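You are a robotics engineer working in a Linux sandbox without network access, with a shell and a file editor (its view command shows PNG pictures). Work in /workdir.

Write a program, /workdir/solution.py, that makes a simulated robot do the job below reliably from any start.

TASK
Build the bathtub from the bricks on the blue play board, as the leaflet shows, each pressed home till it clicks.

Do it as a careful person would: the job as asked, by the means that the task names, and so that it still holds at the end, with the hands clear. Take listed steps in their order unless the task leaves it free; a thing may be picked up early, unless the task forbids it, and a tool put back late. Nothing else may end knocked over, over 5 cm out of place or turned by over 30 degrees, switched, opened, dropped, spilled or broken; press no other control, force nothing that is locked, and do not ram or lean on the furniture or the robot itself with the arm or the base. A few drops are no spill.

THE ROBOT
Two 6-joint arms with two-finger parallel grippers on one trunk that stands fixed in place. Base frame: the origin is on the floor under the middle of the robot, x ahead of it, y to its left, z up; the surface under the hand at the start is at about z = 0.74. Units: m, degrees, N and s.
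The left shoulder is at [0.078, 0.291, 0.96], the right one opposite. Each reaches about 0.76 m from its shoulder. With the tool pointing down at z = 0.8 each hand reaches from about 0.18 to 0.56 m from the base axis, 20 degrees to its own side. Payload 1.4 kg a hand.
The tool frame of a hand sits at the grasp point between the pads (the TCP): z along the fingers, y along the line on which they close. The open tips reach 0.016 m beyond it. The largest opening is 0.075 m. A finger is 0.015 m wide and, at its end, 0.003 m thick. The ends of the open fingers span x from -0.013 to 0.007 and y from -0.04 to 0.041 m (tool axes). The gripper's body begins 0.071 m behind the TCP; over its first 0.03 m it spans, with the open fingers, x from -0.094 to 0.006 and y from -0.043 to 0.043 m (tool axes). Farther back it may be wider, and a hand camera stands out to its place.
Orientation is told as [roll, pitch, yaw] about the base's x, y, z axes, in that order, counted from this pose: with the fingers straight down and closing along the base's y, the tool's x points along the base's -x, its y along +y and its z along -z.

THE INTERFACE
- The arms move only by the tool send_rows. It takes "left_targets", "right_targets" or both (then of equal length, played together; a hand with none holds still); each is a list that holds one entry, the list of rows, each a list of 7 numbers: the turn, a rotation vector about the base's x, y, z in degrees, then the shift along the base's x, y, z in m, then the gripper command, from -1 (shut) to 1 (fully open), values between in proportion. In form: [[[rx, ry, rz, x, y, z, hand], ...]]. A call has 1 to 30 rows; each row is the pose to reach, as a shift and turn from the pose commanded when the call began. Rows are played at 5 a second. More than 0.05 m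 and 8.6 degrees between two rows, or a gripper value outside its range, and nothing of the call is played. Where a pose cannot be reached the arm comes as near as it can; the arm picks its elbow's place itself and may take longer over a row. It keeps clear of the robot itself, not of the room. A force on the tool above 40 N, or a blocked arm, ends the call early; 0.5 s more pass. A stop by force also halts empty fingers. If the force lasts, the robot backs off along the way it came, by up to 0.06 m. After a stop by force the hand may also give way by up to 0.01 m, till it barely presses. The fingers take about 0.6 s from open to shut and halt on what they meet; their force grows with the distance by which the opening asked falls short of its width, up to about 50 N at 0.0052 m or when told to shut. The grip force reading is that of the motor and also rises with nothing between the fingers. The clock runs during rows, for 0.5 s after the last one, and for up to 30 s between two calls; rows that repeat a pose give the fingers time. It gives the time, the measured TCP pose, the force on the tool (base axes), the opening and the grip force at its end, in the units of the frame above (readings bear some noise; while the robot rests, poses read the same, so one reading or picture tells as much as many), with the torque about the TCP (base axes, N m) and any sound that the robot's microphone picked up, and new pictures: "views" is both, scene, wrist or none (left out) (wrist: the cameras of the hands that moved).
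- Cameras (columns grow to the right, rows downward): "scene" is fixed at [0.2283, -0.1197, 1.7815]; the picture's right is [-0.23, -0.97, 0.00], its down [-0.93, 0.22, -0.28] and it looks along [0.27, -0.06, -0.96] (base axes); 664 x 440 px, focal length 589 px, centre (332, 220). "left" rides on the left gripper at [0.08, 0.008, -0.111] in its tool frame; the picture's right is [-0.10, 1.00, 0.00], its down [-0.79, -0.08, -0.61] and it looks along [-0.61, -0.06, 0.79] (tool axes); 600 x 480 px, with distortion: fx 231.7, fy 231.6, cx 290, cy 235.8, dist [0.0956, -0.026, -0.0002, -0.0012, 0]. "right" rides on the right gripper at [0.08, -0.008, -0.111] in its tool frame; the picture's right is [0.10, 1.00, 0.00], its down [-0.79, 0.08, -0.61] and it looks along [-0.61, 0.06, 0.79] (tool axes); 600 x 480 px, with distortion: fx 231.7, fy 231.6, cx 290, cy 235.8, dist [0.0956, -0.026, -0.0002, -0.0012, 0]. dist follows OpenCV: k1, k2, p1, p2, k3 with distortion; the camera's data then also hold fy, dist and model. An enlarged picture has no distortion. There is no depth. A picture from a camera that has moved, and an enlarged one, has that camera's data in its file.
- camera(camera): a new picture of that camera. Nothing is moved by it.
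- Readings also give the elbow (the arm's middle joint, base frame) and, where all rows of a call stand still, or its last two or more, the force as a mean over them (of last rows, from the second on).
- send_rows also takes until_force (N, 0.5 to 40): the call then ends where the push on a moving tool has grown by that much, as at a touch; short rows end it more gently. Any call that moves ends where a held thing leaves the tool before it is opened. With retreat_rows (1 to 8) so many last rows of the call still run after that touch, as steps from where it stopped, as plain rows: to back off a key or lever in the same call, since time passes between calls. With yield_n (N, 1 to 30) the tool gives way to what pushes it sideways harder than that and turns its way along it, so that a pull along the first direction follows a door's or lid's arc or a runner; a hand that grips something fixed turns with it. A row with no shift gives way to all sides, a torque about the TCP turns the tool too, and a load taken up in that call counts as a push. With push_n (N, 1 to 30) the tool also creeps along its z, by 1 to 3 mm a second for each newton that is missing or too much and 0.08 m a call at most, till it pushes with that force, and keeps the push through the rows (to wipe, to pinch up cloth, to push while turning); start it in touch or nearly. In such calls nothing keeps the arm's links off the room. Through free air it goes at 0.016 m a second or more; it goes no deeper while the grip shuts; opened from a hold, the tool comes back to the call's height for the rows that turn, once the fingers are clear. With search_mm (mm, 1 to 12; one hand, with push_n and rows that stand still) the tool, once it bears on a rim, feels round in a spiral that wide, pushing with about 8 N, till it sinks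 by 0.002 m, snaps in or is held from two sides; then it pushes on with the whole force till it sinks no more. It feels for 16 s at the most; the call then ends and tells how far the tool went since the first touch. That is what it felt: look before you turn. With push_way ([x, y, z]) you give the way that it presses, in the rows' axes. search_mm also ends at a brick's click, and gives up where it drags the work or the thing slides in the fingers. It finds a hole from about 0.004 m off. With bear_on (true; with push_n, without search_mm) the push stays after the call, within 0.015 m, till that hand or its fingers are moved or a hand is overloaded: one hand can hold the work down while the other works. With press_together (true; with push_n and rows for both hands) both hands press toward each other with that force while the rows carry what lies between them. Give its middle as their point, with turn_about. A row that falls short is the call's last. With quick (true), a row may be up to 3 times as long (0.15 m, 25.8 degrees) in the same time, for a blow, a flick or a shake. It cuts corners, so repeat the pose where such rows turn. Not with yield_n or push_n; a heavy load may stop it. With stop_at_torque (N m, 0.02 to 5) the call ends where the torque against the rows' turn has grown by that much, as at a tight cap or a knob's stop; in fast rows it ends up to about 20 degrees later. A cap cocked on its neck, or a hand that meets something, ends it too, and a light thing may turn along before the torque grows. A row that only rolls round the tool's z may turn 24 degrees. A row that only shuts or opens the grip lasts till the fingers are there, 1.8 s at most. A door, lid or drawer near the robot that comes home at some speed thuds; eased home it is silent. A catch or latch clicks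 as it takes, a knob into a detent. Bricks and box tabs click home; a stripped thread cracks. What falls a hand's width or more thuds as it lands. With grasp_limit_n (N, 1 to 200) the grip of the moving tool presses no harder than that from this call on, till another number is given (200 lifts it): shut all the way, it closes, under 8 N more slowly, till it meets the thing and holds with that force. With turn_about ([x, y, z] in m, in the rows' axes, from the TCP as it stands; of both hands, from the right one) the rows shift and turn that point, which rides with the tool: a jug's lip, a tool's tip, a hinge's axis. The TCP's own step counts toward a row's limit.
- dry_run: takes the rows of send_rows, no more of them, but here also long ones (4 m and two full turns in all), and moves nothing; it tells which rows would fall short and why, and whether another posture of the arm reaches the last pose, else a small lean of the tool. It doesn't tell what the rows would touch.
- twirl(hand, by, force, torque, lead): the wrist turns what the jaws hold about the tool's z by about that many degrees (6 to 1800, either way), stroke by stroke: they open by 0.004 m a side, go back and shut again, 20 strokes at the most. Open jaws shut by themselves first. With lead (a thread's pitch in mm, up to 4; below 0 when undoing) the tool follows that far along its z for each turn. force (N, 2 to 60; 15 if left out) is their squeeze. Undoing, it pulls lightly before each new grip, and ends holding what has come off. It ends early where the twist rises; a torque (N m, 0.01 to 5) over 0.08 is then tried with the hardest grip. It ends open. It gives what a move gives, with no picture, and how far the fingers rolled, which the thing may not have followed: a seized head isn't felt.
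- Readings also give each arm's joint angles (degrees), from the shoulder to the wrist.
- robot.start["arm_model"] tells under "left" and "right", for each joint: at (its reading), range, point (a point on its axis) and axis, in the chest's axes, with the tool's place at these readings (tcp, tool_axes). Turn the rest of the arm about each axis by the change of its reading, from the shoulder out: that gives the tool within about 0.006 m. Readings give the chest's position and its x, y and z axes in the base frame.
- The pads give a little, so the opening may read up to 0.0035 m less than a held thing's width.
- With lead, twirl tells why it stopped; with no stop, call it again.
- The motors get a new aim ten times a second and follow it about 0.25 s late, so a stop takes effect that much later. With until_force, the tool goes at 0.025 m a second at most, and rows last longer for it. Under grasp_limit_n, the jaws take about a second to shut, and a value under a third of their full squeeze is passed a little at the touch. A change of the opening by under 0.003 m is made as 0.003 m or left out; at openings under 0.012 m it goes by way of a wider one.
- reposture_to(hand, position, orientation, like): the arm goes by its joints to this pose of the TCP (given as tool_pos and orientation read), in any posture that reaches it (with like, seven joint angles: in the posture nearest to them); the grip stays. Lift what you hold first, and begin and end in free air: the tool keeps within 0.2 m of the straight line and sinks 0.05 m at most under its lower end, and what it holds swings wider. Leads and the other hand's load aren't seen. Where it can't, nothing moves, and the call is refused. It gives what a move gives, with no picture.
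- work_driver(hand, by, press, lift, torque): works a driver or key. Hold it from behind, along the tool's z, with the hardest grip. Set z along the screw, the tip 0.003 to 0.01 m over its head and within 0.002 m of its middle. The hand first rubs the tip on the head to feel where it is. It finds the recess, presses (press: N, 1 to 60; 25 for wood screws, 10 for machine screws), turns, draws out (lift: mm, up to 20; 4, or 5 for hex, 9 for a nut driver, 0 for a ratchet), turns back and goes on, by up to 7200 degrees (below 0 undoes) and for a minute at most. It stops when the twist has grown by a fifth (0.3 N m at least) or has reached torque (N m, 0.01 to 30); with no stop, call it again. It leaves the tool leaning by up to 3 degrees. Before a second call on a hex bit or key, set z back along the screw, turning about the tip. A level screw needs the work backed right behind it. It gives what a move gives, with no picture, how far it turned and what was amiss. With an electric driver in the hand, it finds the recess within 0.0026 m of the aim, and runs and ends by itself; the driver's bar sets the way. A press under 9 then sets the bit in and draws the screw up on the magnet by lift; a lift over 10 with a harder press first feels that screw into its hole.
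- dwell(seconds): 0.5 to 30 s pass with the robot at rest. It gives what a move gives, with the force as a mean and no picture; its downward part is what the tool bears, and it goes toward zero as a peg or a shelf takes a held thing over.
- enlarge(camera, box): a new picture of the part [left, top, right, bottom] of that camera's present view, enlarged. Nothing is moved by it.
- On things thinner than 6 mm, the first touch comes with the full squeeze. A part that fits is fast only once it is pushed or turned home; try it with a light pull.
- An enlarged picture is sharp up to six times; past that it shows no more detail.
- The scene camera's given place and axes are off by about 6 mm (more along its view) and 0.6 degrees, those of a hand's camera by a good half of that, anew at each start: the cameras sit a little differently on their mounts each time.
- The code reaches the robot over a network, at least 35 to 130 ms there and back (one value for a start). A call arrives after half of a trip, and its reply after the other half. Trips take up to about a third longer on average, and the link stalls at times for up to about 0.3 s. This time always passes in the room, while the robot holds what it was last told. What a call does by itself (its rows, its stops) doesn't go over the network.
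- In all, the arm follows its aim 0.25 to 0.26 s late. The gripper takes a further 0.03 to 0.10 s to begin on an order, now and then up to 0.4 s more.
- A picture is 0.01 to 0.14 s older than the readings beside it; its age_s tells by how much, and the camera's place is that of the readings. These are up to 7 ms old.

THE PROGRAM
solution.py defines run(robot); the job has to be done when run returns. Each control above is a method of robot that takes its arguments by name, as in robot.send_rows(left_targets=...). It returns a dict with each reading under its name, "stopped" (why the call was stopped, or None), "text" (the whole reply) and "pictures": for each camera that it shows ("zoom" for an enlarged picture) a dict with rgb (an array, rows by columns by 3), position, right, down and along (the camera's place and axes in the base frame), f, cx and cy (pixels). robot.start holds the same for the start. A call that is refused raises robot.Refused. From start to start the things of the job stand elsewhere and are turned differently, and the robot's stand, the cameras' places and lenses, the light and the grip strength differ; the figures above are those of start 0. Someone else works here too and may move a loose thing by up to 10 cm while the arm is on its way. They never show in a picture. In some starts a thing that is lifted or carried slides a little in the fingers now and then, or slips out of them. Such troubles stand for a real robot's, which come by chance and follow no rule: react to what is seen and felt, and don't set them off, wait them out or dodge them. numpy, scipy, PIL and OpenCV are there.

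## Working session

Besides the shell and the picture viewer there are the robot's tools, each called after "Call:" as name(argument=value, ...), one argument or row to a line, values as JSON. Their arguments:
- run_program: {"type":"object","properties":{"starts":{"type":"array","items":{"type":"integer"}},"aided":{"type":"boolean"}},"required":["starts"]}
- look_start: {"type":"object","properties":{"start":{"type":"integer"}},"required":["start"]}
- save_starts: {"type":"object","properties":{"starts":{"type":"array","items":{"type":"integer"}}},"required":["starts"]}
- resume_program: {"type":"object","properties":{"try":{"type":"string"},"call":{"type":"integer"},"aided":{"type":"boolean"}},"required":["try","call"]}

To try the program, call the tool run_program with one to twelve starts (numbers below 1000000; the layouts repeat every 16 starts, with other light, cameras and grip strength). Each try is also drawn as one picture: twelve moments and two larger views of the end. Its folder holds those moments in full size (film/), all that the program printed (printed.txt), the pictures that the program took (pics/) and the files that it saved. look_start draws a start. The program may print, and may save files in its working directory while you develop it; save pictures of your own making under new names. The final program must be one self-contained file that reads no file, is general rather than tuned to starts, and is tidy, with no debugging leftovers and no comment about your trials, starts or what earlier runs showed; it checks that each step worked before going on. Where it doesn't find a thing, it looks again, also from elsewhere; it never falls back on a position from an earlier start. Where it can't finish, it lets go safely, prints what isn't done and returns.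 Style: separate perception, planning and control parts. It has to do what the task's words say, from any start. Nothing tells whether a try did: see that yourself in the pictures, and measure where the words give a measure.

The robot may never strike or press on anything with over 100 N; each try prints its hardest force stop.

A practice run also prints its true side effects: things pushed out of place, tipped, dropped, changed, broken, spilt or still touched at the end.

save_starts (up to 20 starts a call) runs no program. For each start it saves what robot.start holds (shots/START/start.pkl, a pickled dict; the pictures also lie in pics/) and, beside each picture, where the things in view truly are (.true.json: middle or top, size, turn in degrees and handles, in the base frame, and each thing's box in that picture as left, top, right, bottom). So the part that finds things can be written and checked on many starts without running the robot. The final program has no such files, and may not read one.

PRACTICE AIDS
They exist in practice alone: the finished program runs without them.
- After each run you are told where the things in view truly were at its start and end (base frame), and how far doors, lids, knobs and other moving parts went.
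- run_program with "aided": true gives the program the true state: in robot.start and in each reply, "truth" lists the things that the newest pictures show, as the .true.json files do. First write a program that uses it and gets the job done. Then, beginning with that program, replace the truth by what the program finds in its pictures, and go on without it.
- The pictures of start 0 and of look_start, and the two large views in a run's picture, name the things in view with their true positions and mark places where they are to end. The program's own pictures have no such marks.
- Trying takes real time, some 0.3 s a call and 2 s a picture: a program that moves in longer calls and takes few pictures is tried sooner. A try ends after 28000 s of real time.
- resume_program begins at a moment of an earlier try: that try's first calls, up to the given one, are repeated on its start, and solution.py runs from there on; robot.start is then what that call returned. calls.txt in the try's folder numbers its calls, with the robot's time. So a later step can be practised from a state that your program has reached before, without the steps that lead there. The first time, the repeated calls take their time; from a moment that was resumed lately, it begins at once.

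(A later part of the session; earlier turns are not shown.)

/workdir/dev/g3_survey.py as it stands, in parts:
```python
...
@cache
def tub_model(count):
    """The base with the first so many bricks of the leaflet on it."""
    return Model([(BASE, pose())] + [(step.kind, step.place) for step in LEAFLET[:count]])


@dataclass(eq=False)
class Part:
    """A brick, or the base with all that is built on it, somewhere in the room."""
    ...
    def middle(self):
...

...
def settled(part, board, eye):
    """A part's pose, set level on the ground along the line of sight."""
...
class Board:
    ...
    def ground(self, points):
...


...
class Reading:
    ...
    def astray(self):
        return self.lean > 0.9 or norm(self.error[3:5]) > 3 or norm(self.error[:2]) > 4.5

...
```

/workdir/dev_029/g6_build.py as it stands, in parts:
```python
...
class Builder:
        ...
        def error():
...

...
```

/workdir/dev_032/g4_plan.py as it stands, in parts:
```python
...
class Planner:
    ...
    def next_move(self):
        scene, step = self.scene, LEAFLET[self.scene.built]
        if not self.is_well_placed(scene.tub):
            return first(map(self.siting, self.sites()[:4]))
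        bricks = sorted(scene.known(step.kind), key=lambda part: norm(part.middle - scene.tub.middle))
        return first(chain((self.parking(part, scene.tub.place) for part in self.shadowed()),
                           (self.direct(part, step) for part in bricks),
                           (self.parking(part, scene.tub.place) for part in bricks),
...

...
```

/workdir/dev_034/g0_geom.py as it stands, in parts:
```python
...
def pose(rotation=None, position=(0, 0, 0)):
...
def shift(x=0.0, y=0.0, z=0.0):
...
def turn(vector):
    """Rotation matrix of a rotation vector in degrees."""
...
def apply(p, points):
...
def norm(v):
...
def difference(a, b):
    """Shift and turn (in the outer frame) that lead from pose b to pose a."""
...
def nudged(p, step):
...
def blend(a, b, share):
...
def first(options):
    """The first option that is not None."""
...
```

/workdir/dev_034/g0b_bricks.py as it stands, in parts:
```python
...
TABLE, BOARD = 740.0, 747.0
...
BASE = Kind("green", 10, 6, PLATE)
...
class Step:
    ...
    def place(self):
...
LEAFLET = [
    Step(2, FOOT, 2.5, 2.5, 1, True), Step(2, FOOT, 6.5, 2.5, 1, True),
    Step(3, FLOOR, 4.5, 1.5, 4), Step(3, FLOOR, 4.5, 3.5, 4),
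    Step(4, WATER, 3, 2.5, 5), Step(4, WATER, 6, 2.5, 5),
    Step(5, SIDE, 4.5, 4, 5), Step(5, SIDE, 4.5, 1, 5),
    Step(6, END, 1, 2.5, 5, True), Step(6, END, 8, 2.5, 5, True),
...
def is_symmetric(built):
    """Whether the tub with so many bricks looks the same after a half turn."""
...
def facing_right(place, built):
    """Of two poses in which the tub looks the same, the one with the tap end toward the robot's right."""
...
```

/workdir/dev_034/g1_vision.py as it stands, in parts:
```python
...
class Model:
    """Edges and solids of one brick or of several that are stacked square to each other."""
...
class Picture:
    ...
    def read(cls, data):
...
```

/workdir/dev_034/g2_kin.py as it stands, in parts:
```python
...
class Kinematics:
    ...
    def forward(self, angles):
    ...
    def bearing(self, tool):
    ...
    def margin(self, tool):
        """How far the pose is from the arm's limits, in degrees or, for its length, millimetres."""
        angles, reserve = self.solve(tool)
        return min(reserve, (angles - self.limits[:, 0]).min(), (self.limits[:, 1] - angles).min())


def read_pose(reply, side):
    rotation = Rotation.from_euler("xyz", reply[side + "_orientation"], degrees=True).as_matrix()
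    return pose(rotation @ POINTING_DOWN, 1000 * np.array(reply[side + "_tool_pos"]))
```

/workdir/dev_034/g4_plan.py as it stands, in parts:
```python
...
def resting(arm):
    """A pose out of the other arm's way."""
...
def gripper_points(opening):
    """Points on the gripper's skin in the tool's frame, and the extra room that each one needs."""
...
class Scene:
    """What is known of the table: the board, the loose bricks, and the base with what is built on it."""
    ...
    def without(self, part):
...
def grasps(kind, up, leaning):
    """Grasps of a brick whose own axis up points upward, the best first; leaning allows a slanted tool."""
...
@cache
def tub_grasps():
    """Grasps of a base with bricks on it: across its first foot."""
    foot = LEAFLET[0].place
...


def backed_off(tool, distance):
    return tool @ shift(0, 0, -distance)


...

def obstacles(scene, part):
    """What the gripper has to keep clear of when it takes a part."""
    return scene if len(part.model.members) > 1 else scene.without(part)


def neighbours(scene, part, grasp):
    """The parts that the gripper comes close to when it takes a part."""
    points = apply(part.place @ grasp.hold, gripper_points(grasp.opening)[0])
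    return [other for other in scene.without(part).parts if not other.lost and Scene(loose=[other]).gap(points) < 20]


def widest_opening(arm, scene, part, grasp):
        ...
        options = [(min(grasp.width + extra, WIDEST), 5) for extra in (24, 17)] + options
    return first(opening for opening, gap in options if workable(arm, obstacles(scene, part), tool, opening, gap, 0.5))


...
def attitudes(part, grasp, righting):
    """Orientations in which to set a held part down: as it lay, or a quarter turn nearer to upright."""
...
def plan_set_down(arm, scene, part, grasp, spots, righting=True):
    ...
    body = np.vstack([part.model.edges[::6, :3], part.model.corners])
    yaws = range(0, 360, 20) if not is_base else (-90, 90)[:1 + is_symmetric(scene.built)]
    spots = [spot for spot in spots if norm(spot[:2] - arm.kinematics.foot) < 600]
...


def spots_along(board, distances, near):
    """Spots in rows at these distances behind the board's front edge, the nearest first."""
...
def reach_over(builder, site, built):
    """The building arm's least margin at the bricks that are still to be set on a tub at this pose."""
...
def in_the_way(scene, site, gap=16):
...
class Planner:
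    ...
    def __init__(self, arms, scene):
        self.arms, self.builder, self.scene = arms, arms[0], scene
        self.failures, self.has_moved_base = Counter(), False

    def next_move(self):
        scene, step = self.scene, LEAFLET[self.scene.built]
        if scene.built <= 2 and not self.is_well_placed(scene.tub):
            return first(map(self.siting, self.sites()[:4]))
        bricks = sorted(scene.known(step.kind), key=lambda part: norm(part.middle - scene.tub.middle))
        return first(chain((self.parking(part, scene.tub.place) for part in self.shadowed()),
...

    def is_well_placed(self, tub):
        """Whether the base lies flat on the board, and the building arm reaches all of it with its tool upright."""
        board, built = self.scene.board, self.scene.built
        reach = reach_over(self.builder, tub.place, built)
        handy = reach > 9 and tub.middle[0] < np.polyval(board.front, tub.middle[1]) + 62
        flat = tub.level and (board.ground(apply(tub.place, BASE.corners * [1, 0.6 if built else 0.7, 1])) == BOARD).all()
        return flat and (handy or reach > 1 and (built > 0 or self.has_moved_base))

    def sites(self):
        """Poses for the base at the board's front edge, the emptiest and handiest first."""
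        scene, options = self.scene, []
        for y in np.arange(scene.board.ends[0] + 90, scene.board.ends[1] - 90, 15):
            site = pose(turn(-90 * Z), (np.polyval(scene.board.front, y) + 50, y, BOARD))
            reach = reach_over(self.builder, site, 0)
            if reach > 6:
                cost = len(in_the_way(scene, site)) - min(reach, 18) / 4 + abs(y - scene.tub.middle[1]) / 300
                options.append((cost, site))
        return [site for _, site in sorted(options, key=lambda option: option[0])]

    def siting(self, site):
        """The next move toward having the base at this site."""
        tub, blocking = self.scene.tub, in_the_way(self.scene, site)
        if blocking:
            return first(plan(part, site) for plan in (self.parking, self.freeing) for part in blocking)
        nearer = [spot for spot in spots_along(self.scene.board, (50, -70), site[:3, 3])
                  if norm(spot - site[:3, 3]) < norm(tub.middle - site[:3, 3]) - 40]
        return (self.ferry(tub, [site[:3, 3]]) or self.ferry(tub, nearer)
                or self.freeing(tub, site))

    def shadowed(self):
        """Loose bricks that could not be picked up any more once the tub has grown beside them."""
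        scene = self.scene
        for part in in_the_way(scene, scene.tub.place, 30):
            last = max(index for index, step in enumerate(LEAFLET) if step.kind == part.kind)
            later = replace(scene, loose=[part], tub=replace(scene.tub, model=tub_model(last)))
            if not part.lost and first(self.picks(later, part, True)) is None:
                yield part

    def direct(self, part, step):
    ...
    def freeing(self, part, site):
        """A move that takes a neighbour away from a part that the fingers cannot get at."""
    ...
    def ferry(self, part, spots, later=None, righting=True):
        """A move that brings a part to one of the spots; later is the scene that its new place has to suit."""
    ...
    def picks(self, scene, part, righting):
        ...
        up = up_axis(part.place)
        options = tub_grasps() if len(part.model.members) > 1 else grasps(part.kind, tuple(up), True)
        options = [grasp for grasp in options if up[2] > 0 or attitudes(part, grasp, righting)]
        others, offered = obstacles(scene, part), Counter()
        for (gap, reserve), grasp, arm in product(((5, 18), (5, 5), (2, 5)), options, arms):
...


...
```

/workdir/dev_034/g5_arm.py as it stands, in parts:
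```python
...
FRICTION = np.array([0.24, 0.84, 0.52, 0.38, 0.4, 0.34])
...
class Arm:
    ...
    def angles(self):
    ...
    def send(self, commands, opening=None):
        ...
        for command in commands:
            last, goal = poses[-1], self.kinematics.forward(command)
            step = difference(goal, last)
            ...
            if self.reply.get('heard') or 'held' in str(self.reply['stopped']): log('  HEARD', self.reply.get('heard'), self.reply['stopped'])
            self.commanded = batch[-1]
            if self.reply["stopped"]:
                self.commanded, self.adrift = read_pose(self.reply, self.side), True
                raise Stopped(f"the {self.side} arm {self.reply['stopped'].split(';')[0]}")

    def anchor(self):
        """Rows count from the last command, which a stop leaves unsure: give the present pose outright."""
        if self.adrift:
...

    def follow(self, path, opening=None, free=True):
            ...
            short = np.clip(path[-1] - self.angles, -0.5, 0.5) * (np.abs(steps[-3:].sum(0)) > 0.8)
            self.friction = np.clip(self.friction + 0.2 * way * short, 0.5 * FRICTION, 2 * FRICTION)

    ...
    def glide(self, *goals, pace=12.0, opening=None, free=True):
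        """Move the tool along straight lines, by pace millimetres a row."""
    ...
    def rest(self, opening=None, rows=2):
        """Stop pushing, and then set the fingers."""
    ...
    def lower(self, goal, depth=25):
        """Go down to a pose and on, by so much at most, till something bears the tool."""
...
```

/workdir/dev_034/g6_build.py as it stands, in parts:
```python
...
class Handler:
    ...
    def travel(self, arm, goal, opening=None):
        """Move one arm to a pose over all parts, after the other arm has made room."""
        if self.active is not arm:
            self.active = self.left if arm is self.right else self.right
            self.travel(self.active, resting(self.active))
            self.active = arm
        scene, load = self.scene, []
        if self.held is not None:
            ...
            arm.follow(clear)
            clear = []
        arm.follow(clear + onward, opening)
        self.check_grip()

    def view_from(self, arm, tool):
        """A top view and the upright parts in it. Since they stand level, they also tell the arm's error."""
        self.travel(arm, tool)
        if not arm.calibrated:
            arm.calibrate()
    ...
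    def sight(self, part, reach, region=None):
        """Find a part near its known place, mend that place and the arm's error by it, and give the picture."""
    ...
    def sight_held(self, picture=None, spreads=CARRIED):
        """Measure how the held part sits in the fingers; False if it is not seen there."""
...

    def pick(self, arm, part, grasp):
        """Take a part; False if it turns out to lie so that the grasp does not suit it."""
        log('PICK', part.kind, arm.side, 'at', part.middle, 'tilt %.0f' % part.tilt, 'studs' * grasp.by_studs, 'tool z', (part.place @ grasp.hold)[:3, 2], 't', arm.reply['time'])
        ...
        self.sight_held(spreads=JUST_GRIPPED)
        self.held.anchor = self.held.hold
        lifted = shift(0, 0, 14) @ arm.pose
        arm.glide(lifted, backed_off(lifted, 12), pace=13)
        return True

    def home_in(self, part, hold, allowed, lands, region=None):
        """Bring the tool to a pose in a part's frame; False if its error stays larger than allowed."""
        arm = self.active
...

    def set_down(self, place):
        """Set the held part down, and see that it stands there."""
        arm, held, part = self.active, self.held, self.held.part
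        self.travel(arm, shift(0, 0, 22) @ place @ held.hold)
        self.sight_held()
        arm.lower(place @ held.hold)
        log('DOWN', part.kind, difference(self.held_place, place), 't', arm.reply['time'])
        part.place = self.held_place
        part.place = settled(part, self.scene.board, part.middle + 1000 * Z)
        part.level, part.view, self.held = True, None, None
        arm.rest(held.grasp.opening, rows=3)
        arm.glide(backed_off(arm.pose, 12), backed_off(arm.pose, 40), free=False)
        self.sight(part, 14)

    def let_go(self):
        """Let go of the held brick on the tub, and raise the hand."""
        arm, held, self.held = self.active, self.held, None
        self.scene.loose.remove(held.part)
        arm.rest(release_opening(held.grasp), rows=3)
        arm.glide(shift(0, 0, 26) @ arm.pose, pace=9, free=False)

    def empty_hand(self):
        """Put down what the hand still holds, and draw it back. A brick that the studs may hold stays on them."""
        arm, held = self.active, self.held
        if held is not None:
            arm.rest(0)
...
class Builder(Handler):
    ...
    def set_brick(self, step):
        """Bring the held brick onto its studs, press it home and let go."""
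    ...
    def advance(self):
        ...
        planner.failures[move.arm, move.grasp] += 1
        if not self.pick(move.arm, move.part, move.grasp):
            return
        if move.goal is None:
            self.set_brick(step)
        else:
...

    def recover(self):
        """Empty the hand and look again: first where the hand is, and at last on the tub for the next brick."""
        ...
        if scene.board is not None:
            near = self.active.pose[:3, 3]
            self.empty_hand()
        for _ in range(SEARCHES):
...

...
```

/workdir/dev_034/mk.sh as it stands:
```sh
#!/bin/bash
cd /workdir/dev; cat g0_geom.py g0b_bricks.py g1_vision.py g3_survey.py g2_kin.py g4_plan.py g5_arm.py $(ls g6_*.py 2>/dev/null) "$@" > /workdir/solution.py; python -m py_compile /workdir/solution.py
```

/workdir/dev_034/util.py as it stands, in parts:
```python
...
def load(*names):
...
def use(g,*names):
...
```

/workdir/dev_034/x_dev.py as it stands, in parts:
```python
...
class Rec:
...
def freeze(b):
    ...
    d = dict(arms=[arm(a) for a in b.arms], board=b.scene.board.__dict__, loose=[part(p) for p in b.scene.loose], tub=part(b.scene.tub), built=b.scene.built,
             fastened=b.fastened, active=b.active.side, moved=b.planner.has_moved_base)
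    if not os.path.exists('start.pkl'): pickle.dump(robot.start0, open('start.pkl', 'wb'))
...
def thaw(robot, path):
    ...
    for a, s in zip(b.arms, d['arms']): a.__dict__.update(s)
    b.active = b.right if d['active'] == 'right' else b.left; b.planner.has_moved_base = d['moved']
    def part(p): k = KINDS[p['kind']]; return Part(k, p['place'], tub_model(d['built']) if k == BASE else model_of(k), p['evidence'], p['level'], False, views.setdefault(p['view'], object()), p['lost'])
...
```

View /tmp/m.jpg

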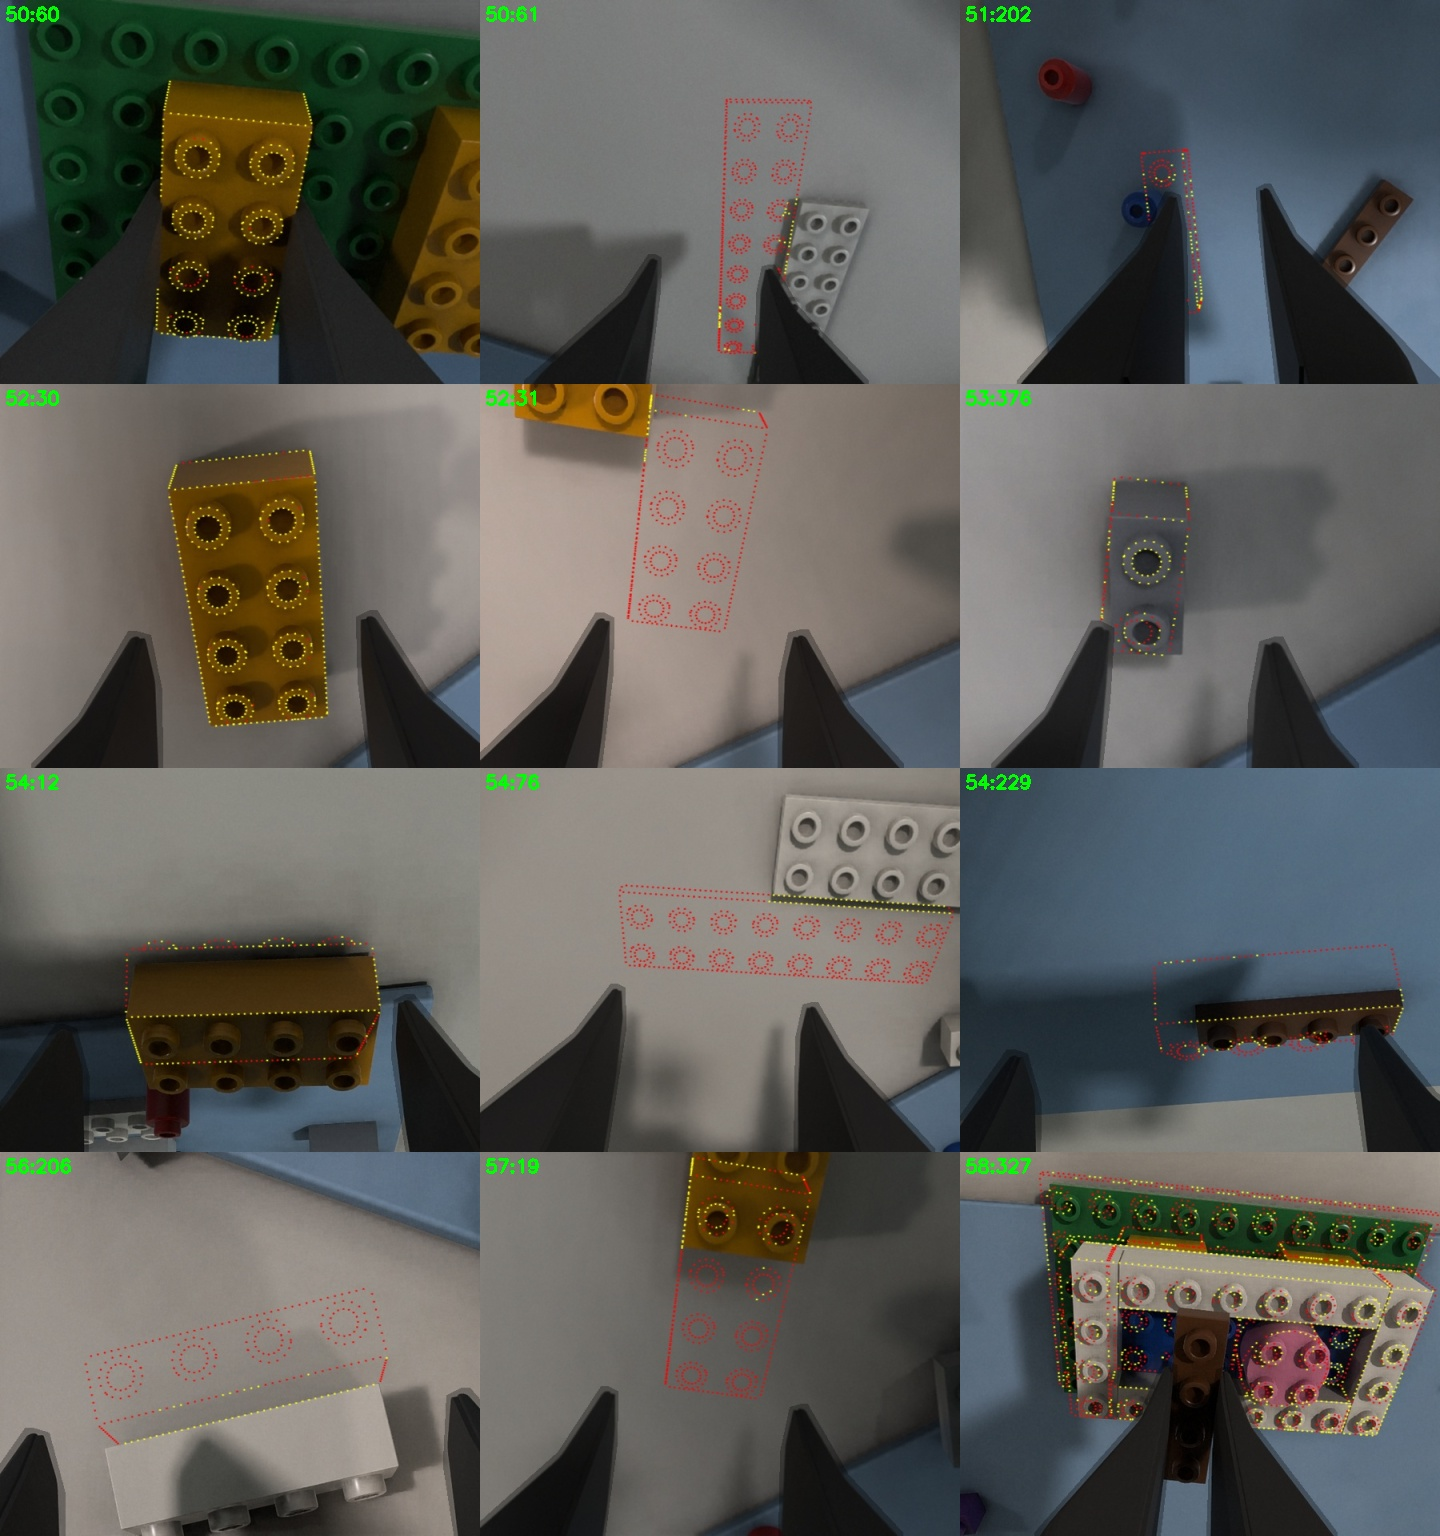

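```bash
cd /workdir/dev; python - <<'E'
def sub(f,a,b,n=1):
    s=open(f).read(); assert s.count(a)>=1,(f,a); assert n!=1 or s.count(a)==1,(f,a,s.count(a)); open(f,'w').write(s.replace(a,b))
sub('g2_kin.py','''        return min(reserve, (angles - self.limits[:, 0]).min(), (self.limits[:, 1] - angles).min())
''','''        return min(reserve, (angles - self.limits[:, 0]).min(), (self.limits[:, 1] - angles).min())

    def attainable(self, angles):
        """The tool's pose at these angles. If they pass the arm's limits, the tool leans outward to stay within."""
        tool = self.forward(angles)
        axis = turn(self.bearing(tool) * Z) @ -Y
        leaning = (pose(turn(lean * axis) @ tool[:3, :3], tool[:3, 3]) for lean in np.arange(0, 10, 0.25))
        tool = first(option for option in leaning if self.margin(option) > 0.5)
        return self.forward(np.clip(angles, *(self.limits + [0.5, -0.5]).T)) if tool is None else tool
''')
sub('g5_arm.py','last, goal = poses[-1], self.kinematics.forward(command)','last, goal = poses[-1], self.kinematics.attainable(command)')
sub('g5_arm.py','''            self.commanded = batch[-1]
''','''            self.commanded = batch[-1]
            self.adrift |= "out of reach" in self.reply["text"]
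            if "out of reach" in self.reply["text"]: log('  OUT OF REACH')
''')
sub('g5_arm.py','''"""Rows count from the last command, which a stop leaves unsure: give the present pose outright."""''','''"""Rows count from the last command, which any stop leaves unsure: give the present pose outright."""''')
sub('g5_arm.py','self.friction = np.clip(self.friction + 0.2 * way * short, 0.5 * FRICTION, 2 * FRICTION)','self.friction = np.clip(self.friction + 0.1 * way * short, 0.6 * FRICTION, 1.6 * FRICTION)')
sub('g6_build.py','''            self.active = self.left if arm is self.right else self.right
            self.travel(self.active, resting(self.active))
            self.active = arm
''','''            self.active = self.left if arm is self.right else self.right
            self.travel(self.active, resting(self.active))
            self.active, arm.adrift = arm, True
''')
sub('g6_build.py','''        if not self.pick(move.arm, move.part, move.grasp):
            return
''','''        if not self.pick(move.arm, move.part, move.grasp):
            move.arm.adrift = True
            return
''')
sub('g6_build.py','''            near = self.active.pose[:3, 3]
''','''            near, self.active.adrift = self.active.pose[:3, 3], True
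''')
sub('g3_survey.py','''        return self.lean > 0.9 or norm(self.error[3:5]) > 3 or norm(self.error[:2]) > 4.5''','''        return self.lean > 0.9 or norm(self.error[3:5]) > 3 or norm(self.error[:2]) > (4.5 if self.height < 2.5 else 9)''')
E
cat g0_geom.py g0b_bricks.py; grep -h -o -E ".{60}out of reach.{80}" /workdir/runs/034_start49/calls.txt | head -3; python - <<'E'
import pickle
log=pickle.load(open('/workdir/runs/034_start49/log.pkl','rb'))
print([l for l in log[362][2]['text'].split('\n') if 'reach' in l])
E
```

```text
from collections import Counter
from copy import copy
from dataclasses import dataclass, field, replace
from functools import cache
from itertools import chain, cycle, product

import cv2
import numpy as np
from scipy.spatial.transform import Rotation

cv2.setNumThreads(1)

# =============================================================================
# Geometry (millimetres and degrees; a pose is a 4 x 4 matrix)
# =============================================================================

X, Y, Z = np.eye(3)


def pose(rotation=None, position=(0, 0, 0)):
    result = np.eye(4)
    if rotation is not None:
        result[:3, :3] = rotation
    result[:3, 3] = position
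    return result


def shift(x=0.0, y=0.0, z=0.0):
    return pose(None, (x, y, z))


def turn(vector):
    """Rotation matrix of a rotation vector in degrees."""
    return cv2.Rodrigues(np.radians(np.asarray(vector, float)))[0]


def turn_of(rotation):
    return Rotation.from_matrix(rotation).as_rotvec(degrees=True)


def spin(axis, angle):
    return pose(turn(axis * angle))


def inverse(p):
    return pose(p[:3, :3].T, -p[:3, :3].T @ p[:3, 3])


def apply(p, points):
    return np.asarray(points, float) @ p[:3, :3].T + p[:3, 3]


def unit(v):
    return v / (np.linalg.norm(v, axis=-1, keepdims=True) + 1e-12)


def norm(v):
    return float(np.linalg.norm(v))


def wrap(angle, period=360.0):
    return (angle + period / 2) % period - period / 2


def heading(v):
    return float(np.degrees(np.arctan2(v[1], v[0])))


def angle_between(a, b):
    return float(np.degrees(np.arccos(np.clip(unit(a) @ unit(b), -1, 1))))


def turn_onto(a, b):
    """The smallest rotation that takes direction a to direction b."""
    return turn(unit(np.cross(a, b)) * angle_between(a, b))


def difference(a, b):
    """Shift and turn (in the outer frame) that lead from pose b to pose a."""
    return np.r_[a[:3, 3] - b[:3, 3], turn_of(a[:3, :3] @ b[:3, :3].T)]


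def nudged(p, step):
    return pose(turn(step[3:]) @ p[:3, :3], p[:3, 3] + step[:3])


def blend(a, b, share):
    return nudged(a, share * difference(b, a))


def first(options):
    """The first option that is not None."""
    return next((option for option in options if option is not None), None)


# =============================================================================
# The bricks and the leaflet
# =============================================================================

PITCH, BRICK, PLATE = 16.0, 19.2, 6.4
STUD_HEIGHT, STUD_RADIUS, HOLE_RADIUS, PLAY = 4.15, 4.63, 2.9, 0.3
TABLE, BOARD = 740.0, 747.0
COLOURS = {"green": (10, 65, 22), "yellow": (170, 115, 10), "white": (190, 190, 190), "blue": (18, 43, 95),
           "pink": (160, 89, 118), "brown": (60, 35, 25), "purple": (48, 31, 76), "grey": (85, 85, 85),
           "red": (105, 24, 25)}


@dataclass(frozen=True)
class Kind:
    """A sort of brick. Its frame lies in the middle of its underside, with x along its length."""

    colour: str
    studs_x: int
    studs_y: int
    height: float
    round: bool = False

    def __str__(self):
        shape = "round brick" if self.round else "plate" if self.height == PLATE else "brick"
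        return f"{self.colour} {self.studs_y}x{self.studs_x} {shape}"

    @property
    def half(self):
        return np.array([self.studs_x * PITCH / 2 - PLAY, self.studs_y * PITCH / 2 - PLAY, self.height / 2])

    @property
    def studs(self):
        return np.array([[(i - (self.studs_x - 1) / 2) * PITCH, (j - (self.studs_y - 1) / 2) * PITCH, 0]
                         for i in range(self.studs_x) for j in range(self.studs_y)])

    @property
    def corners(self):
        return np.array(list(product((-1, 1), (-1, 1), (0, 2)))) * self.half

    @property
    def symmetry(self):
        """The smallest turn about its upright that leaves it looking the same."""
        return 180 if self.studs_x != self.studs_y else 90 if self.studs_x > 1 else 1


BASE = Kind("green", 10, 6, PLATE)
FOOT = Kind("yellow", 4, 2, BRICK)
FLOOR = Kind("white", 8, 2, PLATE)
WATER = Kind("blue", 3, 2, PLATE)
SIDE = Kind("white", 6, 1, BRICK)
END = Kind("white", 4, 1, BRICK)
BATHER = Kind("pink", 2, 2, BRICK, True)
TRAY = Kind("brown", 4, 1, PLATE)
SOAP = Kind("purple", 2, 1, BRICK)
PIPE = Kind("grey", 2, 1, BRICK)
HOT = Kind("red", 1, 1, BRICK, True)
COLD = Kind("blue", 1, 1, BRICK, True)
SPOUT = Kind("grey", 2, 2, BRICK)


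@dataclass(frozen=True)
class Step:
    """A brick's place on the base: the column and row of its middle, and its height in plates."""

    number: int
    kind: Kind
    column: float
    row: float
    level: int
    crosswise: bool = False

    @property
    def place(self):
        return pose(turn(90 * self.crosswise * Z),
                    ((self.column - 4.5) * PITCH, (self.row - 2.5) * PITCH, self.level * PLATE))


LEAFLET = [
    Step(2, FOOT, 2.5, 2.5, 1, True), Step(2, FOOT, 6.5, 2.5, 1, True),
    Step(3, FLOOR, 4.5, 1.5, 4), Step(3, FLOOR, 4.5, 3.5, 4),
    Step(4, WATER, 3, 2.5, 5), Step(4, WATER, 6, 2.5, 5),
    Step(5, SIDE, 4.5, 4, 5), Step(5, SIDE, 4.5, 1, 5),
    Step(6, END, 1, 2.5, 5, True), Step(6, END, 8, 2.5, 5, True),
    Step(7, BATHER, 3.5, 2.5, 6), Step(7, TRAY, 6, 2.5, 8, True),
    Step(8, SOAP, 6, 2.5, 9, True), Step(8, PIPE, 8, 2.5, 8, True),
    Step(9, COLD, 8, 4, 8), Step(9, HOT, 8, 1, 8),
    Step(10, PIPE, 8, 2.5, 11, True),
    Step(11, SPOUT, 7.5, 2.5, 14),
]
KINDS = [BASE, *dict.fromkeys(step.kind for step in LEAFLET)]


def is_symmetric(built):
    """Whether the tub with so many bricks looks the same after a half turn."""
    return all(replace(step, column=9 - step.column, row=5 - step.row) in LEAFLET[:built] for step in LEAFLET[:built])


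def facing_right(place, built):
    """Of two poses in which the tub looks the same, the one with the tap end toward the robot's right."""
    return place @ spin(Z, 180) if is_symmetric(built) and place[1, 0] > 0 else place
['left hand out of reach, approached as far as the arm can: row 1 (row 1: the arm is stretched; short by 0.004 m and 1.0 degrees)']
```

```bash
cd /workdir/dev; cat > /tmp/sub.py <<'E'
def sub(f,a,b,n=1):
    f='/workdir/dev/'+f; s=open(f).read(); assert s.count(a)>=1,(f,a); assert n!=1 or s.count(a)==1,(f,a,s.count(a)); open(f,'w').write(s.replace(a,b))
def between(f,a,b,new):
    f='/workdir/dev/'+f; s=open(f).read(); i=s.index(a); j=s.index(b,i); open(f,'w').write(s[:i]+new+s[j:])
E
python - <<'E'
exec(open('/tmp/sub.py').read())
between('g4_plan.py','@cache\ndef tub_grasps','def backed_off','')
between('g4_plan.py','def obstacles(','def neighbours','''def obstacles(scene, part):
    """What the gripper has to keep clear of when it takes a part. It takes the tub by the studs of its base."""
    if part is scene.tub and scene.built:
        return replace(scene, tub=replace(part, model=tub_model(scene.built, with_base=False)))
    return scene.without(part)


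''')
between('g3_survey.py','def tub_model(count)','@dataclass(eq=False)','''def tub_model(count, with_base=True):
    """The base with the first so many bricks of the leaflet on it."""
    return Model([(BASE, pose())] * with_base + [(step.kind, step.place) for step in LEAFLET[:count]])


''')
sub('g4_plan.py','''        options = tub_grasps() if len(part.model.members) > 1 else grasps(part.kind, tuple(up), True)
        options = [grasp for grasp in options if up[2] > 0 or attitudes(part, grasp, righting)]
''','''        options = [grasp for grasp in grasps(part.kind, tuple(up), True) if up[2] > 0 or attitudes(part, grasp, righting)]
''')
sub('g4_plan.py','(-90, 90)[:1 + is_symmetric(scene.built)]','(-90,) if scene.built else (-90, 90)')
sub('g4_plan.py','self.failures, self.has_moved_base = Counter(), False','self.failures, self.sitings = Counter(), Counter()')
sub('g4_plan.py','''        if scene.built <= 2 and not self.is_well_placed(scene.tub):
            return first(map(self.siting, self.sites()[:4]))
''','''        if not self.is_well_placed(scene.tub):
            move = first(map(self.siting, self.sites()[:4]))
            if move is not None or scene.built == 0:
                return move
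''')
between('g4_plan.py','    def is_well_placed','    def shadowed','''    def is_well_placed(self, tub):
        """Whether the base lies flat on the board, and the building arm reaches all of it with its tool upright."""
        board, built = self.scene.board, self.scene.built
        reach = reach_over(self.builder, tub.place, built)
        footprint = apply(tub.place, BASE.corners * [1, 0.5 if built else 0.7, 1])
        flat = tub.level and (board.ground(footprint) == BOARD).all()
        if built:
            return flat and reach > 1 or self.sitings[built] >= 3
        handy = reach > 9 and tub.middle[0] < np.polyval(board.front, tub.middle[1]) + 62
        return flat and (handy or reach > 1 and self.sitings[built] > 0)

    def sites(self):
        """Poses for the base at the board's front edge, the emptiest and handiest first."""
        scene, options = self.scene, []
        for y in np.arange(scene.board.ends[0] + 90, scene.board.ends[1] - 90, 15):
            site = pose(turn(-90 * Z), (np.polyval(scene.board.front, y) + 50, y, BOARD))
            reach = reach_over(self.builder, site, 0)
            if reach > 6:
                distance = abs(y - scene.tub.middle[1]) / (40 if scene.built else 300)
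                options.append((len(self.blocking(site)) - min(reach, 18) / 4 + distance, site))
        return [site for _, site in sorted(options, key=lambda option: option[0])]

    def blocking(self, site):
        """The bricks that lie at a site and, since a tub is slid there, on the way."""
        scene = self.scene
        halfway = in_the_way(scene, blend(scene.tub.place, site, 0.5), 4) if scene.built else []
        return list(dict.fromkeys(in_the_way(scene, site) + halfway))

    def siting(self, site):
        """The next move toward having the base at this site."""
        scene, tub, blocking = self.scene, self.scene.tub, self.blocking(site)
        if blocking:
            return first(plan(part, site) for plan in (self.parking, self.freeing) for part in blocking)
        nearer = [spot for spot in spots_along(scene.board, (50, -70), site[:3, 3])
                  if not scene.built and norm(spot - site[:3, 3]) < norm(tub.middle - site[:3, 3]) - 40]
        return self.ferry(tub, [site[:3, 3]]) or self.ferry(tub, nearer) or self.freeing(tub, site)

''')
sub('g6_build.py','''    def pick(self, arm, part, grasp):
        """Take a part; False if it turns out to lie so that the grasp does not suit it."""''','''    def grip(self, arm, part, grasp):
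        """Take hold of a part; False if it turns out to lie so that the grasp does not suit it."""''')
sub('g6_build.py','''        self.held.anchor = self.held.hold
        lifted = shift(0, 0, 14) @ arm.pose
        arm.glide(lifted, backed_off(lifted, 12), pace=13)
        return True
''','''        self.held.anchor = self.held.hold
        return True

    def lift(self):
        lifted = shift(0, 0, 14) @ self.active.pose
        self.active.glide(lifted, backed_off(lifted, 12), pace=13)
''')
between('g6_build.py','    def set_down(self, place):','    def let_go','''    def set_down(self, place):
        """Carry the held part to a place on the ground, and leave it there."""
        self.travel(self.active, shift(0, 0, 22) @ place @ self.held.hold)
        self.sight_held()
        self.active.lower(place @ self.held.hold)
        log('DOWN', self.held.part.kind, difference(self.held_place, place), 't', self.active.reply['time'])
        self.leave()

    def drag(self, place):
        """Slide the held part over the ground to a place, and leave it there."""
        self.active.glide(shift(0, 0, -1) @ place @ self.held.hold, pace=6, free=False)
        log('DRAGGED', place[:3, 3], difference(self.held_place, place), 't', self.active.reply['time'])
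        self.leave()

    def leave(self):
        """Let go of a part that rests on the ground, and see that it stands there."""
        arm, held, part = self.active, self.held, self.held.part
        part.place = self.held_place
        part.place = settled(part, self.scene.board, part.middle + 1000 * Z)
        part.level, part.view, self.held = True, None, None
        arm.rest(held.grasp.opening, rows=3)
        arm.glide(backed_off(arm.pose, 12), backed_off(arm.pose, 40), free=False)
        self.sight(part, 14)

''')
between('g6_build.py','        if not self.pick(move.arm','    def recover','''        if not self.grip(move.arm, move.part, move.grasp):
            move.arm.adrift = True
            return
        planner.sitings[scene.built] += move.part is scene.tub
        if move.part is scene.tub and scene.built:
            self.drag(move.goal)
        elif move.goal is not None:
            self.lift()
            self.set_down(move.goal)
        else:
            self.lift()
            self.set_brick(step)
        scene.tub.place = facing_right(scene.tub.place, scene.built)
        planner.failures.clear()

''')
sub('x_dev.py','moved=b.planner.has_moved_base','moved=b.planner.sitings[0]')
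sub('x_dev.py','b.planner.has_moved_base = d','b.planner.sitings[0] = d')
E
cat /tmp/e.py /tmp/e1.py; cat > /tmp/b/td.py <<'E'
import sys,time; sys.path.insert(0,'/workdir/dev')
from util import *
os.makedirs('/tmp/w',exist_ok=True); os.chdir('/tmp/w')
L=use(globals(),*ALL,'g6_build','x_dev')
import builtins; print=builtins.print
class R: Refused=KeyError
run='/workdir/runs/034_start55'
fs=sorted(glob.glob(run+'/s[0-9]*.pkl'))
rng=np.random.default_rng(0)
for want in (1,4,9,14,17):
  f=[f for f in fs if pickle.load(open(f,'rb'))['built']==want][0]
  for dx,dy,yaw in ((35,15,-4),(70,0,10),(100,0,0),(50,80,-20),(50,-80,20),(0,100,0),(0,-100,0),(-30,0,0)):
    b=thaw(R(),f); t=b.scene.tub; t.place=nudged(t.place,np.r_[dx,dy,0,0,0,yaw])
    b.scene.loose=[p for p in b.scene.loose if p not in in_the_way(b.scene,t.place,3) or p.kind==LEAFLET[want].kind]
    t0=time.time(); ok=b.planner.is_well_placed(t); m=b.planner.next_move()
    print(want,(dx,dy,yaw),'reach %.0f'%reach_over(b.right,t.place,want),ok,None if m is None else (m.arm.side,str(m.part.kind),None if m.goal is None else m.goal[:2,3].round(),(m.grasp.hold[:2,3]).round(),(m.start@m.grasp.hold)[:3,2].round(1),round(m.grasp.width)),'%.1fs'%(time.time()-t0))
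E
python /tmp/b/td.py | sed -E 's/array//g; s/ +/ /g'
```

```text
_run = run
def run(robot):
    try: _run(robot)
    except Exception: log('CRASH', traceback.format_exc()[-1200:])
CAP = 11000
Still running in the background as job /tmp/bash_jobs.1000/6b08bb5967c8 (pid 10690).
```

```bash
cat /tmp/bash_jobs.1000/6b08bb5967c8/stdout; kill -- -$(cat /tmp/bash_jobs.1000/6b08bb5967c8/pid); cd /tmp/w; sed -i 's/^for want in (1,4,9,14,17)/for want in eval(sys.argv[1])/' /tmp/b/td.py; timeout 200 python -u /tmp/b/td.py "(14,)" | sed -u -E 's/array//g; s/ +/ /g'
```

```text
_run = run
def run(robot):
    try: _run(robot)
    except Exception: log('CRASH', traceback.format_exc()[-1200:])
CAP = 11000
14 (35, 15, -4) reach 14 True ('left', 'blue 1x1 round brick', ([380., -27.]), ([0., 3.]), ([-0., -0., -1.]), 15) 3.1s
14 (70, 0, 10) reach -33 False ('left', 'blue 1x1 round brick', ([380., -27.]), ([0., 3.]), ([-0., -0., -1.]), 15) 140.9s
```

```bash
cd /tmp/w; cat > /tmp/b/td2.py <<'E'
import sys,time; sys.path.insert(0,'/workdir/dev')
from util import *
L=use(globals(),*ALL)
G=grasps(BASE,(0,0,1.),True); print(len(G))
up=Scene(tub=Part(BASE,pose(),tub_model(14,False)))
best={}
for g in G:
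    if abs(g.hold[1,3])<25: continue
    gap=min(up.gap(apply(backed_off(g.hold,d),gripper_points(g.opening)[0]),gripper_points(g.opening)[1]) for d in (0,12,26))
    key=(tuple(g.hold[:3,1].round()+0),round(g.hold[1,2],2),round(g.hold[1,0],1),np.sign(g.hold[1,3]))
    if key[0]==(1,0,0) and gap>best.get(key,(-9,))[0]: best[key]=(round(gap,1),round(g.width),g.hold[:3,3].round(1))
for k,v in sorted(best.items()): print(k[1:],v)
E
python /tmp/b/td2.py | sed -E 's/np.float[0-9]+//g; s/array//g'
```

```text
3488
((-0.64), (0.8), (-1.0)) ((-4.2), 25, ([-48. , -34. ,  22.6]))
((-0.64), (0.8), (1.0)) ((-0.9), 57, ([ 0. , 46. , 22.6]))
((-0.57), (0.8), (-1.0)) ((-3.2), 25, ([-48. , -34.9,  23.1]))
((-0.57), (0.8), (1.0)) ((-0.9), 57, ([ 0. , 45.1, 23.1]))
((-0.5), (0.9), (-1.0)) ((-3.2), 25, ([-48. , -35.7,  23.4]))
((-0.5), (0.9), (1.0)) ((-1.0), 25, ([-48. ,  44.3,  23.4]))
((-0.42), (0.9), (-1.0)) ((-3.2), 25, ([-48. , -36.4,  23.5]))
((-0.42), (0.9), (1.0)) ((-1.5), 25, ([-16. ,  43.6,  23.5]))
((-0.34), (0.9), (-1.0)) ((-2.2), 25, ([-48. , -36.9,  23.6]))
((-0.34), (0.9), (1.0)) ((-1.5), 25, ([-32. ,  43.1,  23.6]))
((-0.26), (1.0), (-1.0)) ((-2.2), 25, ([ 48. , -37.1,  23.5]))
((-0.26), (1.0), (1.0)) ((-2.2), 25, ([48. , 42.9, 23.5]))
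((-0.17), (1.0), (-1.0)) ((-2.2), 25, ([ 48. , -37.4,  23.2]))
((-0.17), (1.0), (1.0)) ((-2.2), 25, ([-48. ,  42.6,  23.2]))
((-0.09), (1.0), (-1.0)) ((-2.2), 25, ([ 48. , -29.9,  22.9]))
((-0.09), (1.0), (1.0)) ((-2.2), 25, ([-48. ,  34.1,  22.9]))
((0.0), (1.0), (-1.0)) ((-2.2), 25, ([ 48. , -30.3,  22.4]))
((0.0), (1.0), (1.0)) ((-2.2), 25, ([-48. ,  33.7,  22.4]))
((0.09), (1.0), (-1.0)) ((-2.2), 25, ([ 48., -31.,  23.]))
((0.09), (1.0), (1.0)) ((-2.3), 57, ([-16.,  33.,  23.]))
((0.17), (1.0), (-1.0)) ((2.0), 57, ([-32. , -39.4,  23.5]))
((0.17), (1.0), (1.0)) ((-3.2), 25, ([-48. ,  40.6,  23.5]))
((0.26), (1.0), (-1.0)) ((1.9), 57, ([ 32. , -39.6,  23.9]))
((0.26), (1.0), (1.0)) ((-3.2), 25, ([-32. ,  40.4,  23.9]))
((0.34), (0.9), (-1.0)) ((1.8), 57, ([-32. , -39.6,  24.2]))
((0.34), (0.9), (1.0)) ((-4.1), 25, ([ 0. , 40.4, 24.2]))
((0.42), (0.9), (-1.0)) ((1.5), 57, ([-32. , -39.6,  24.3]))
((0.42), (0.9), (1.0)) ((-4.2), 25, ([-48. ,  40.4,  24.3]))
((0.5), (0.9), (-1.0)) ((1.6), 57, ([-32. , -39.7,  24.3]))
((0.5), (0.9), (1.0)) ((-4.2), 25, ([-48. ,  40.3,  24.3]))
((0.57), (0.8), (-1.0)) ((1.3), 57, ([-32. , -39.3,  24.1]))
((0.57), (0.8), (1.0)) ((-5.2), 25, ([-48. ,  40.7,  24.1]))
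```

```bash
cd /tmp/w; python - <<'E'
exec(open('/tmp/sub.py').read())
between('g4_plan.py','def obstacles(','def neighbours','')
sub('g4_plan.py','obstacles(scene, part), tool, opening','scene.without(part), tool, opening')
sub('g4_plan.py','others, offered = obstacles(scene, part), Counter()','others, offered = scene.without(part), Counter()')
between('g3_survey.py','def tub_model(count','@dataclass(eq=False)','''def tub_model(count):
    """The base with the first so many bricks of the leaflet on it."""
    return Model([(BASE, pose())] + [(step.kind, step.place) for step in LEAFLET[:count]])


''')
sub('g4_plan.py','def backed_off(','''@cache
def tub_grasps(built):
    """Grasps of a base with bricks on it: by the studs of an outer row."""
    upper = Scene(tub=Part(BASE, pose(), Model(tub_model(built).members[1:])))
    options = [grasp for grasp in grasps(BASE, tuple(Z), True) if abs(grasp.hold[1, 3]) > 35 and grasp.width > 50]
    skins = {opening: gripper_points(opening) for opening in {grasp.opening for grasp in options}}
    return [grasp for grasp in options
            if upper.gap(apply(grasp.hold, skins[grasp.opening][0]), skins[grasp.opening][1]) > 1]


def backed_off(''')
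sub('g4_plan.py','''        options = [grasp for grasp in grasps(part.kind, tuple(up), True) if up[2] > 0 or attitudes(part, grasp, righting)]
''','''        options = tub_grasps(scene.built) if part is scene.tub and scene.built else grasps(part.kind, tuple(up), True)
        options = [grasp for grasp in options if up[2] > 0 or attitudes(part, grasp, righting)]
''')
between('g4_plan.py','    skins = {','def backed_off','''    clear = []
    for grasp in options:
        points, room = gripper_points(grasp.opening)
        clear += [grasp] * bool(upper.gap(apply(grasp.hold, points), room) > 1)
    return clear


''')
E
timeout 500 python -u /tmp/b/td.py "(1,9,14,17)" | sed -u -E 's/array//g; s/ +/ /g'
```

```text
1 (35, 15, -4) reach -2 False ('right', 'green 6x10 plate', ([ 490., -187.]), ([32., 37.]), ([ 0.2, -0. , -1. ]), 57) 2.8s
1 (70, 0, 10) reach -44 False ('right', 'green 6x10 plate', ([ 490., -187.]), ([ 32., -43.]), ([ 0.2, 0. , -1. ]), 57) 0.4s
1 (100, 0, 0) reach -63 False ('right', 'green 6x10 plate', ([ 490., -187.]), ([ 32., -43.]), ([ 0.2, -0. , -1. ]), 57) 0.4s
1 (50, 80, -20) reach -45 False ('right', 'green 6x10 plate', ([ 490., -187.]), ([32., 37.]), ([ 0.2, -0.1, -1. ]), 57) 0.4s
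1 (50, -80, 20) reach -26 False ('right', 'white 2x8 plate', ([ 330., -302.]), ([-2., 0.]), ([-0., -0., -1.]), 31) 0.5s
1 (0, 100, 0) reach -3 False ('right', 'green 6x10 plate', ([ 490., -187.]), ([32., 37.]), ([ 0.2, -0. , -1. ]), 57) 0.4s
1 (0, -100, 0) reach 21 True ('left', 'yellow 2x4 brick', ([380., -52.]), ([-0., -5.]), ([ 0.4, 0. , -0.9]), 63) 1.1s
1 (-30, 0, 0) reach 17 False ('right', 'green 6x10 plate', ([ 490., -187.]), ([32., 37.]), ([ 0.2, -0. , -1. ]), 57) 0.4s
9 (35, 15, -4) reach 13 True ('right', 'white 1x4 brick', ([ 380., -302.]), ([0., 6.]), ([ 0.4, -0.3, -0.9]), 63) 0.7s
9 (70, 0, 10) reach -33 False ('right', 'white 1x4 brick', ([ 380., -302.]), ([0., 6.]), ([ 0.4, -0.3, -0.9]), 63) 0.8s
9 (100, 0, 0) reach -53 False ('right', 'white 1x4 brick', ([ 380., -302.]), ([0., 6.]), ([ 0.4, -0.3, -0.9]), 63) 0.6s
9 (50, 80, -20) reach -9 False ('right', 'pink 2x2 round brick', ([ 380., -102.]), ([ 0., 11.]), ([ 0.6, 0.1, -0.8]), 31) 3.6s
9 (50, -80, 20) reach -16 False ('right', 'purple 1x2 brick', ([ 380., -352.]), ([0., 3.]), ([ 0., -0., -1.]), 31) 0.4s
9 (0, 100, 0) reach 17 True ('right', 'white 1x4 brick', ([ 380., -252.]), ([0., 6.]), ([ 0.4, -0.3, -0.9]), 63) 0.2s
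9 (0, -100, 0) reach 23 True ('right', 'white 1x4 brick', ([ 380., -352.]), ([0., 6.]), ([ 0.4, -0.3, -0.9]), 63) 0.3s
9 (-30, 0, 0) reach 27 False ('right', 'white 1x4 brick', ([ 380., -302.]), ([0., 6.]), ([ 0.4, -0.3, -0.9]), 63) 1.0s
14 (35, 15, -4) reach 14 True ('left', 'blue 1x1 round brick', ([380., -27.]), ([0., 3.]), ([-0., -0., -1.]), 15) 2.4s
14 (70, 0, 10) reach -33 False ('left', 'blue 1x1 round brick', ([380., -27.]), ([0., 3.]), ([-0., -0., -1.]), 15) 0.8s
14 (100, 0, 0) reach -52 False ('left', 'blue 1x1 round brick', ([380., -27.]), ([0., 3.]), ([-0., -0., -1.]), 15) 0.5s
14 (50, 80, -20) reach 10 True ('left', 'blue 1x1 round brick', ([380., -27.]), ([0., 3.]), ([-0., -0., -1.]), 15) 0.1s
14 (50, -80, 20) reach -16 False ('left', 'blue 1x1 round brick', ([380., -27.]), ([0., 3.]), ([-0., -0., -1.]), 15) 0.5s
14 (0, 100, 0) reach 18 True ('left', 'blue 1x1 round brick', ([380., -27.]), ([0., 3.]), ([-0., -0., -1.]), 15) 0.2s
14 (0, -100, 0) reach 23 True ('left', 'blue 1x1 round brick', ([380., -52.]), ([0., 3.]), ([-0., -0., -1.]), 15) 0.1s
14 (-30, 0, 0) reach 28 False ('left', 'blue 1x1 round brick', ([380., -27.]), ([0., 3.]), ([-0., -0., -1.]), 15) 0.9s
17 (35, 15, -4) reach 15 True ('right', 'grey 2x2 brick', None, ([-0., -3.]), ([ 0.4, -0. , -0.9]), 31) 0.0s
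17 (70, 0, 10) reach -15 False ('right', 'grey 2x2 brick', ([ 380., -327.]), ([0., 3.]), ([ 0.4, -0. , -0.9]), 31) 1.2s
17 (100, 0, 0) reach -35 False ('right', 'grey 2x2 brick', ([ 380., -327.]), ([0., 3.]), ([ 0.4, -0. , -0.9]), 31) 0.5s
17 (50, 80, -20) reach 12 True ('right', 'grey 2x2 brick', None, ([-0., -3.]), ([ 0.4, -0. , -0.9]), 31) 0.0s
17 (50, -80, 20) reach 1 True ('right', 'grey 2x2 brick', None, ([-0., -3.]), ([ 0.4, -0. , -0.9]), 31) 0.0s
17 (0, 100, 0) reach 18 True ('right', 'grey 2x2 brick', None, ([-0., -3.]), ([ 0.4, -0. , -0.9]), 31) 0.0s
17 (0, -100, 0) reach 23 True ('right', 'grey 2x2 brick', None, ([-0., -3.]), ([ 0.4, -0. , -0.9]), 31) 0.0s
17 (-30, 0, 0) reach 28 False ('right', 'grey 2x2 brick', None, ([-0., -3.]), ([ 0.4, -0. , -0.9]), 31) 0.7s
```

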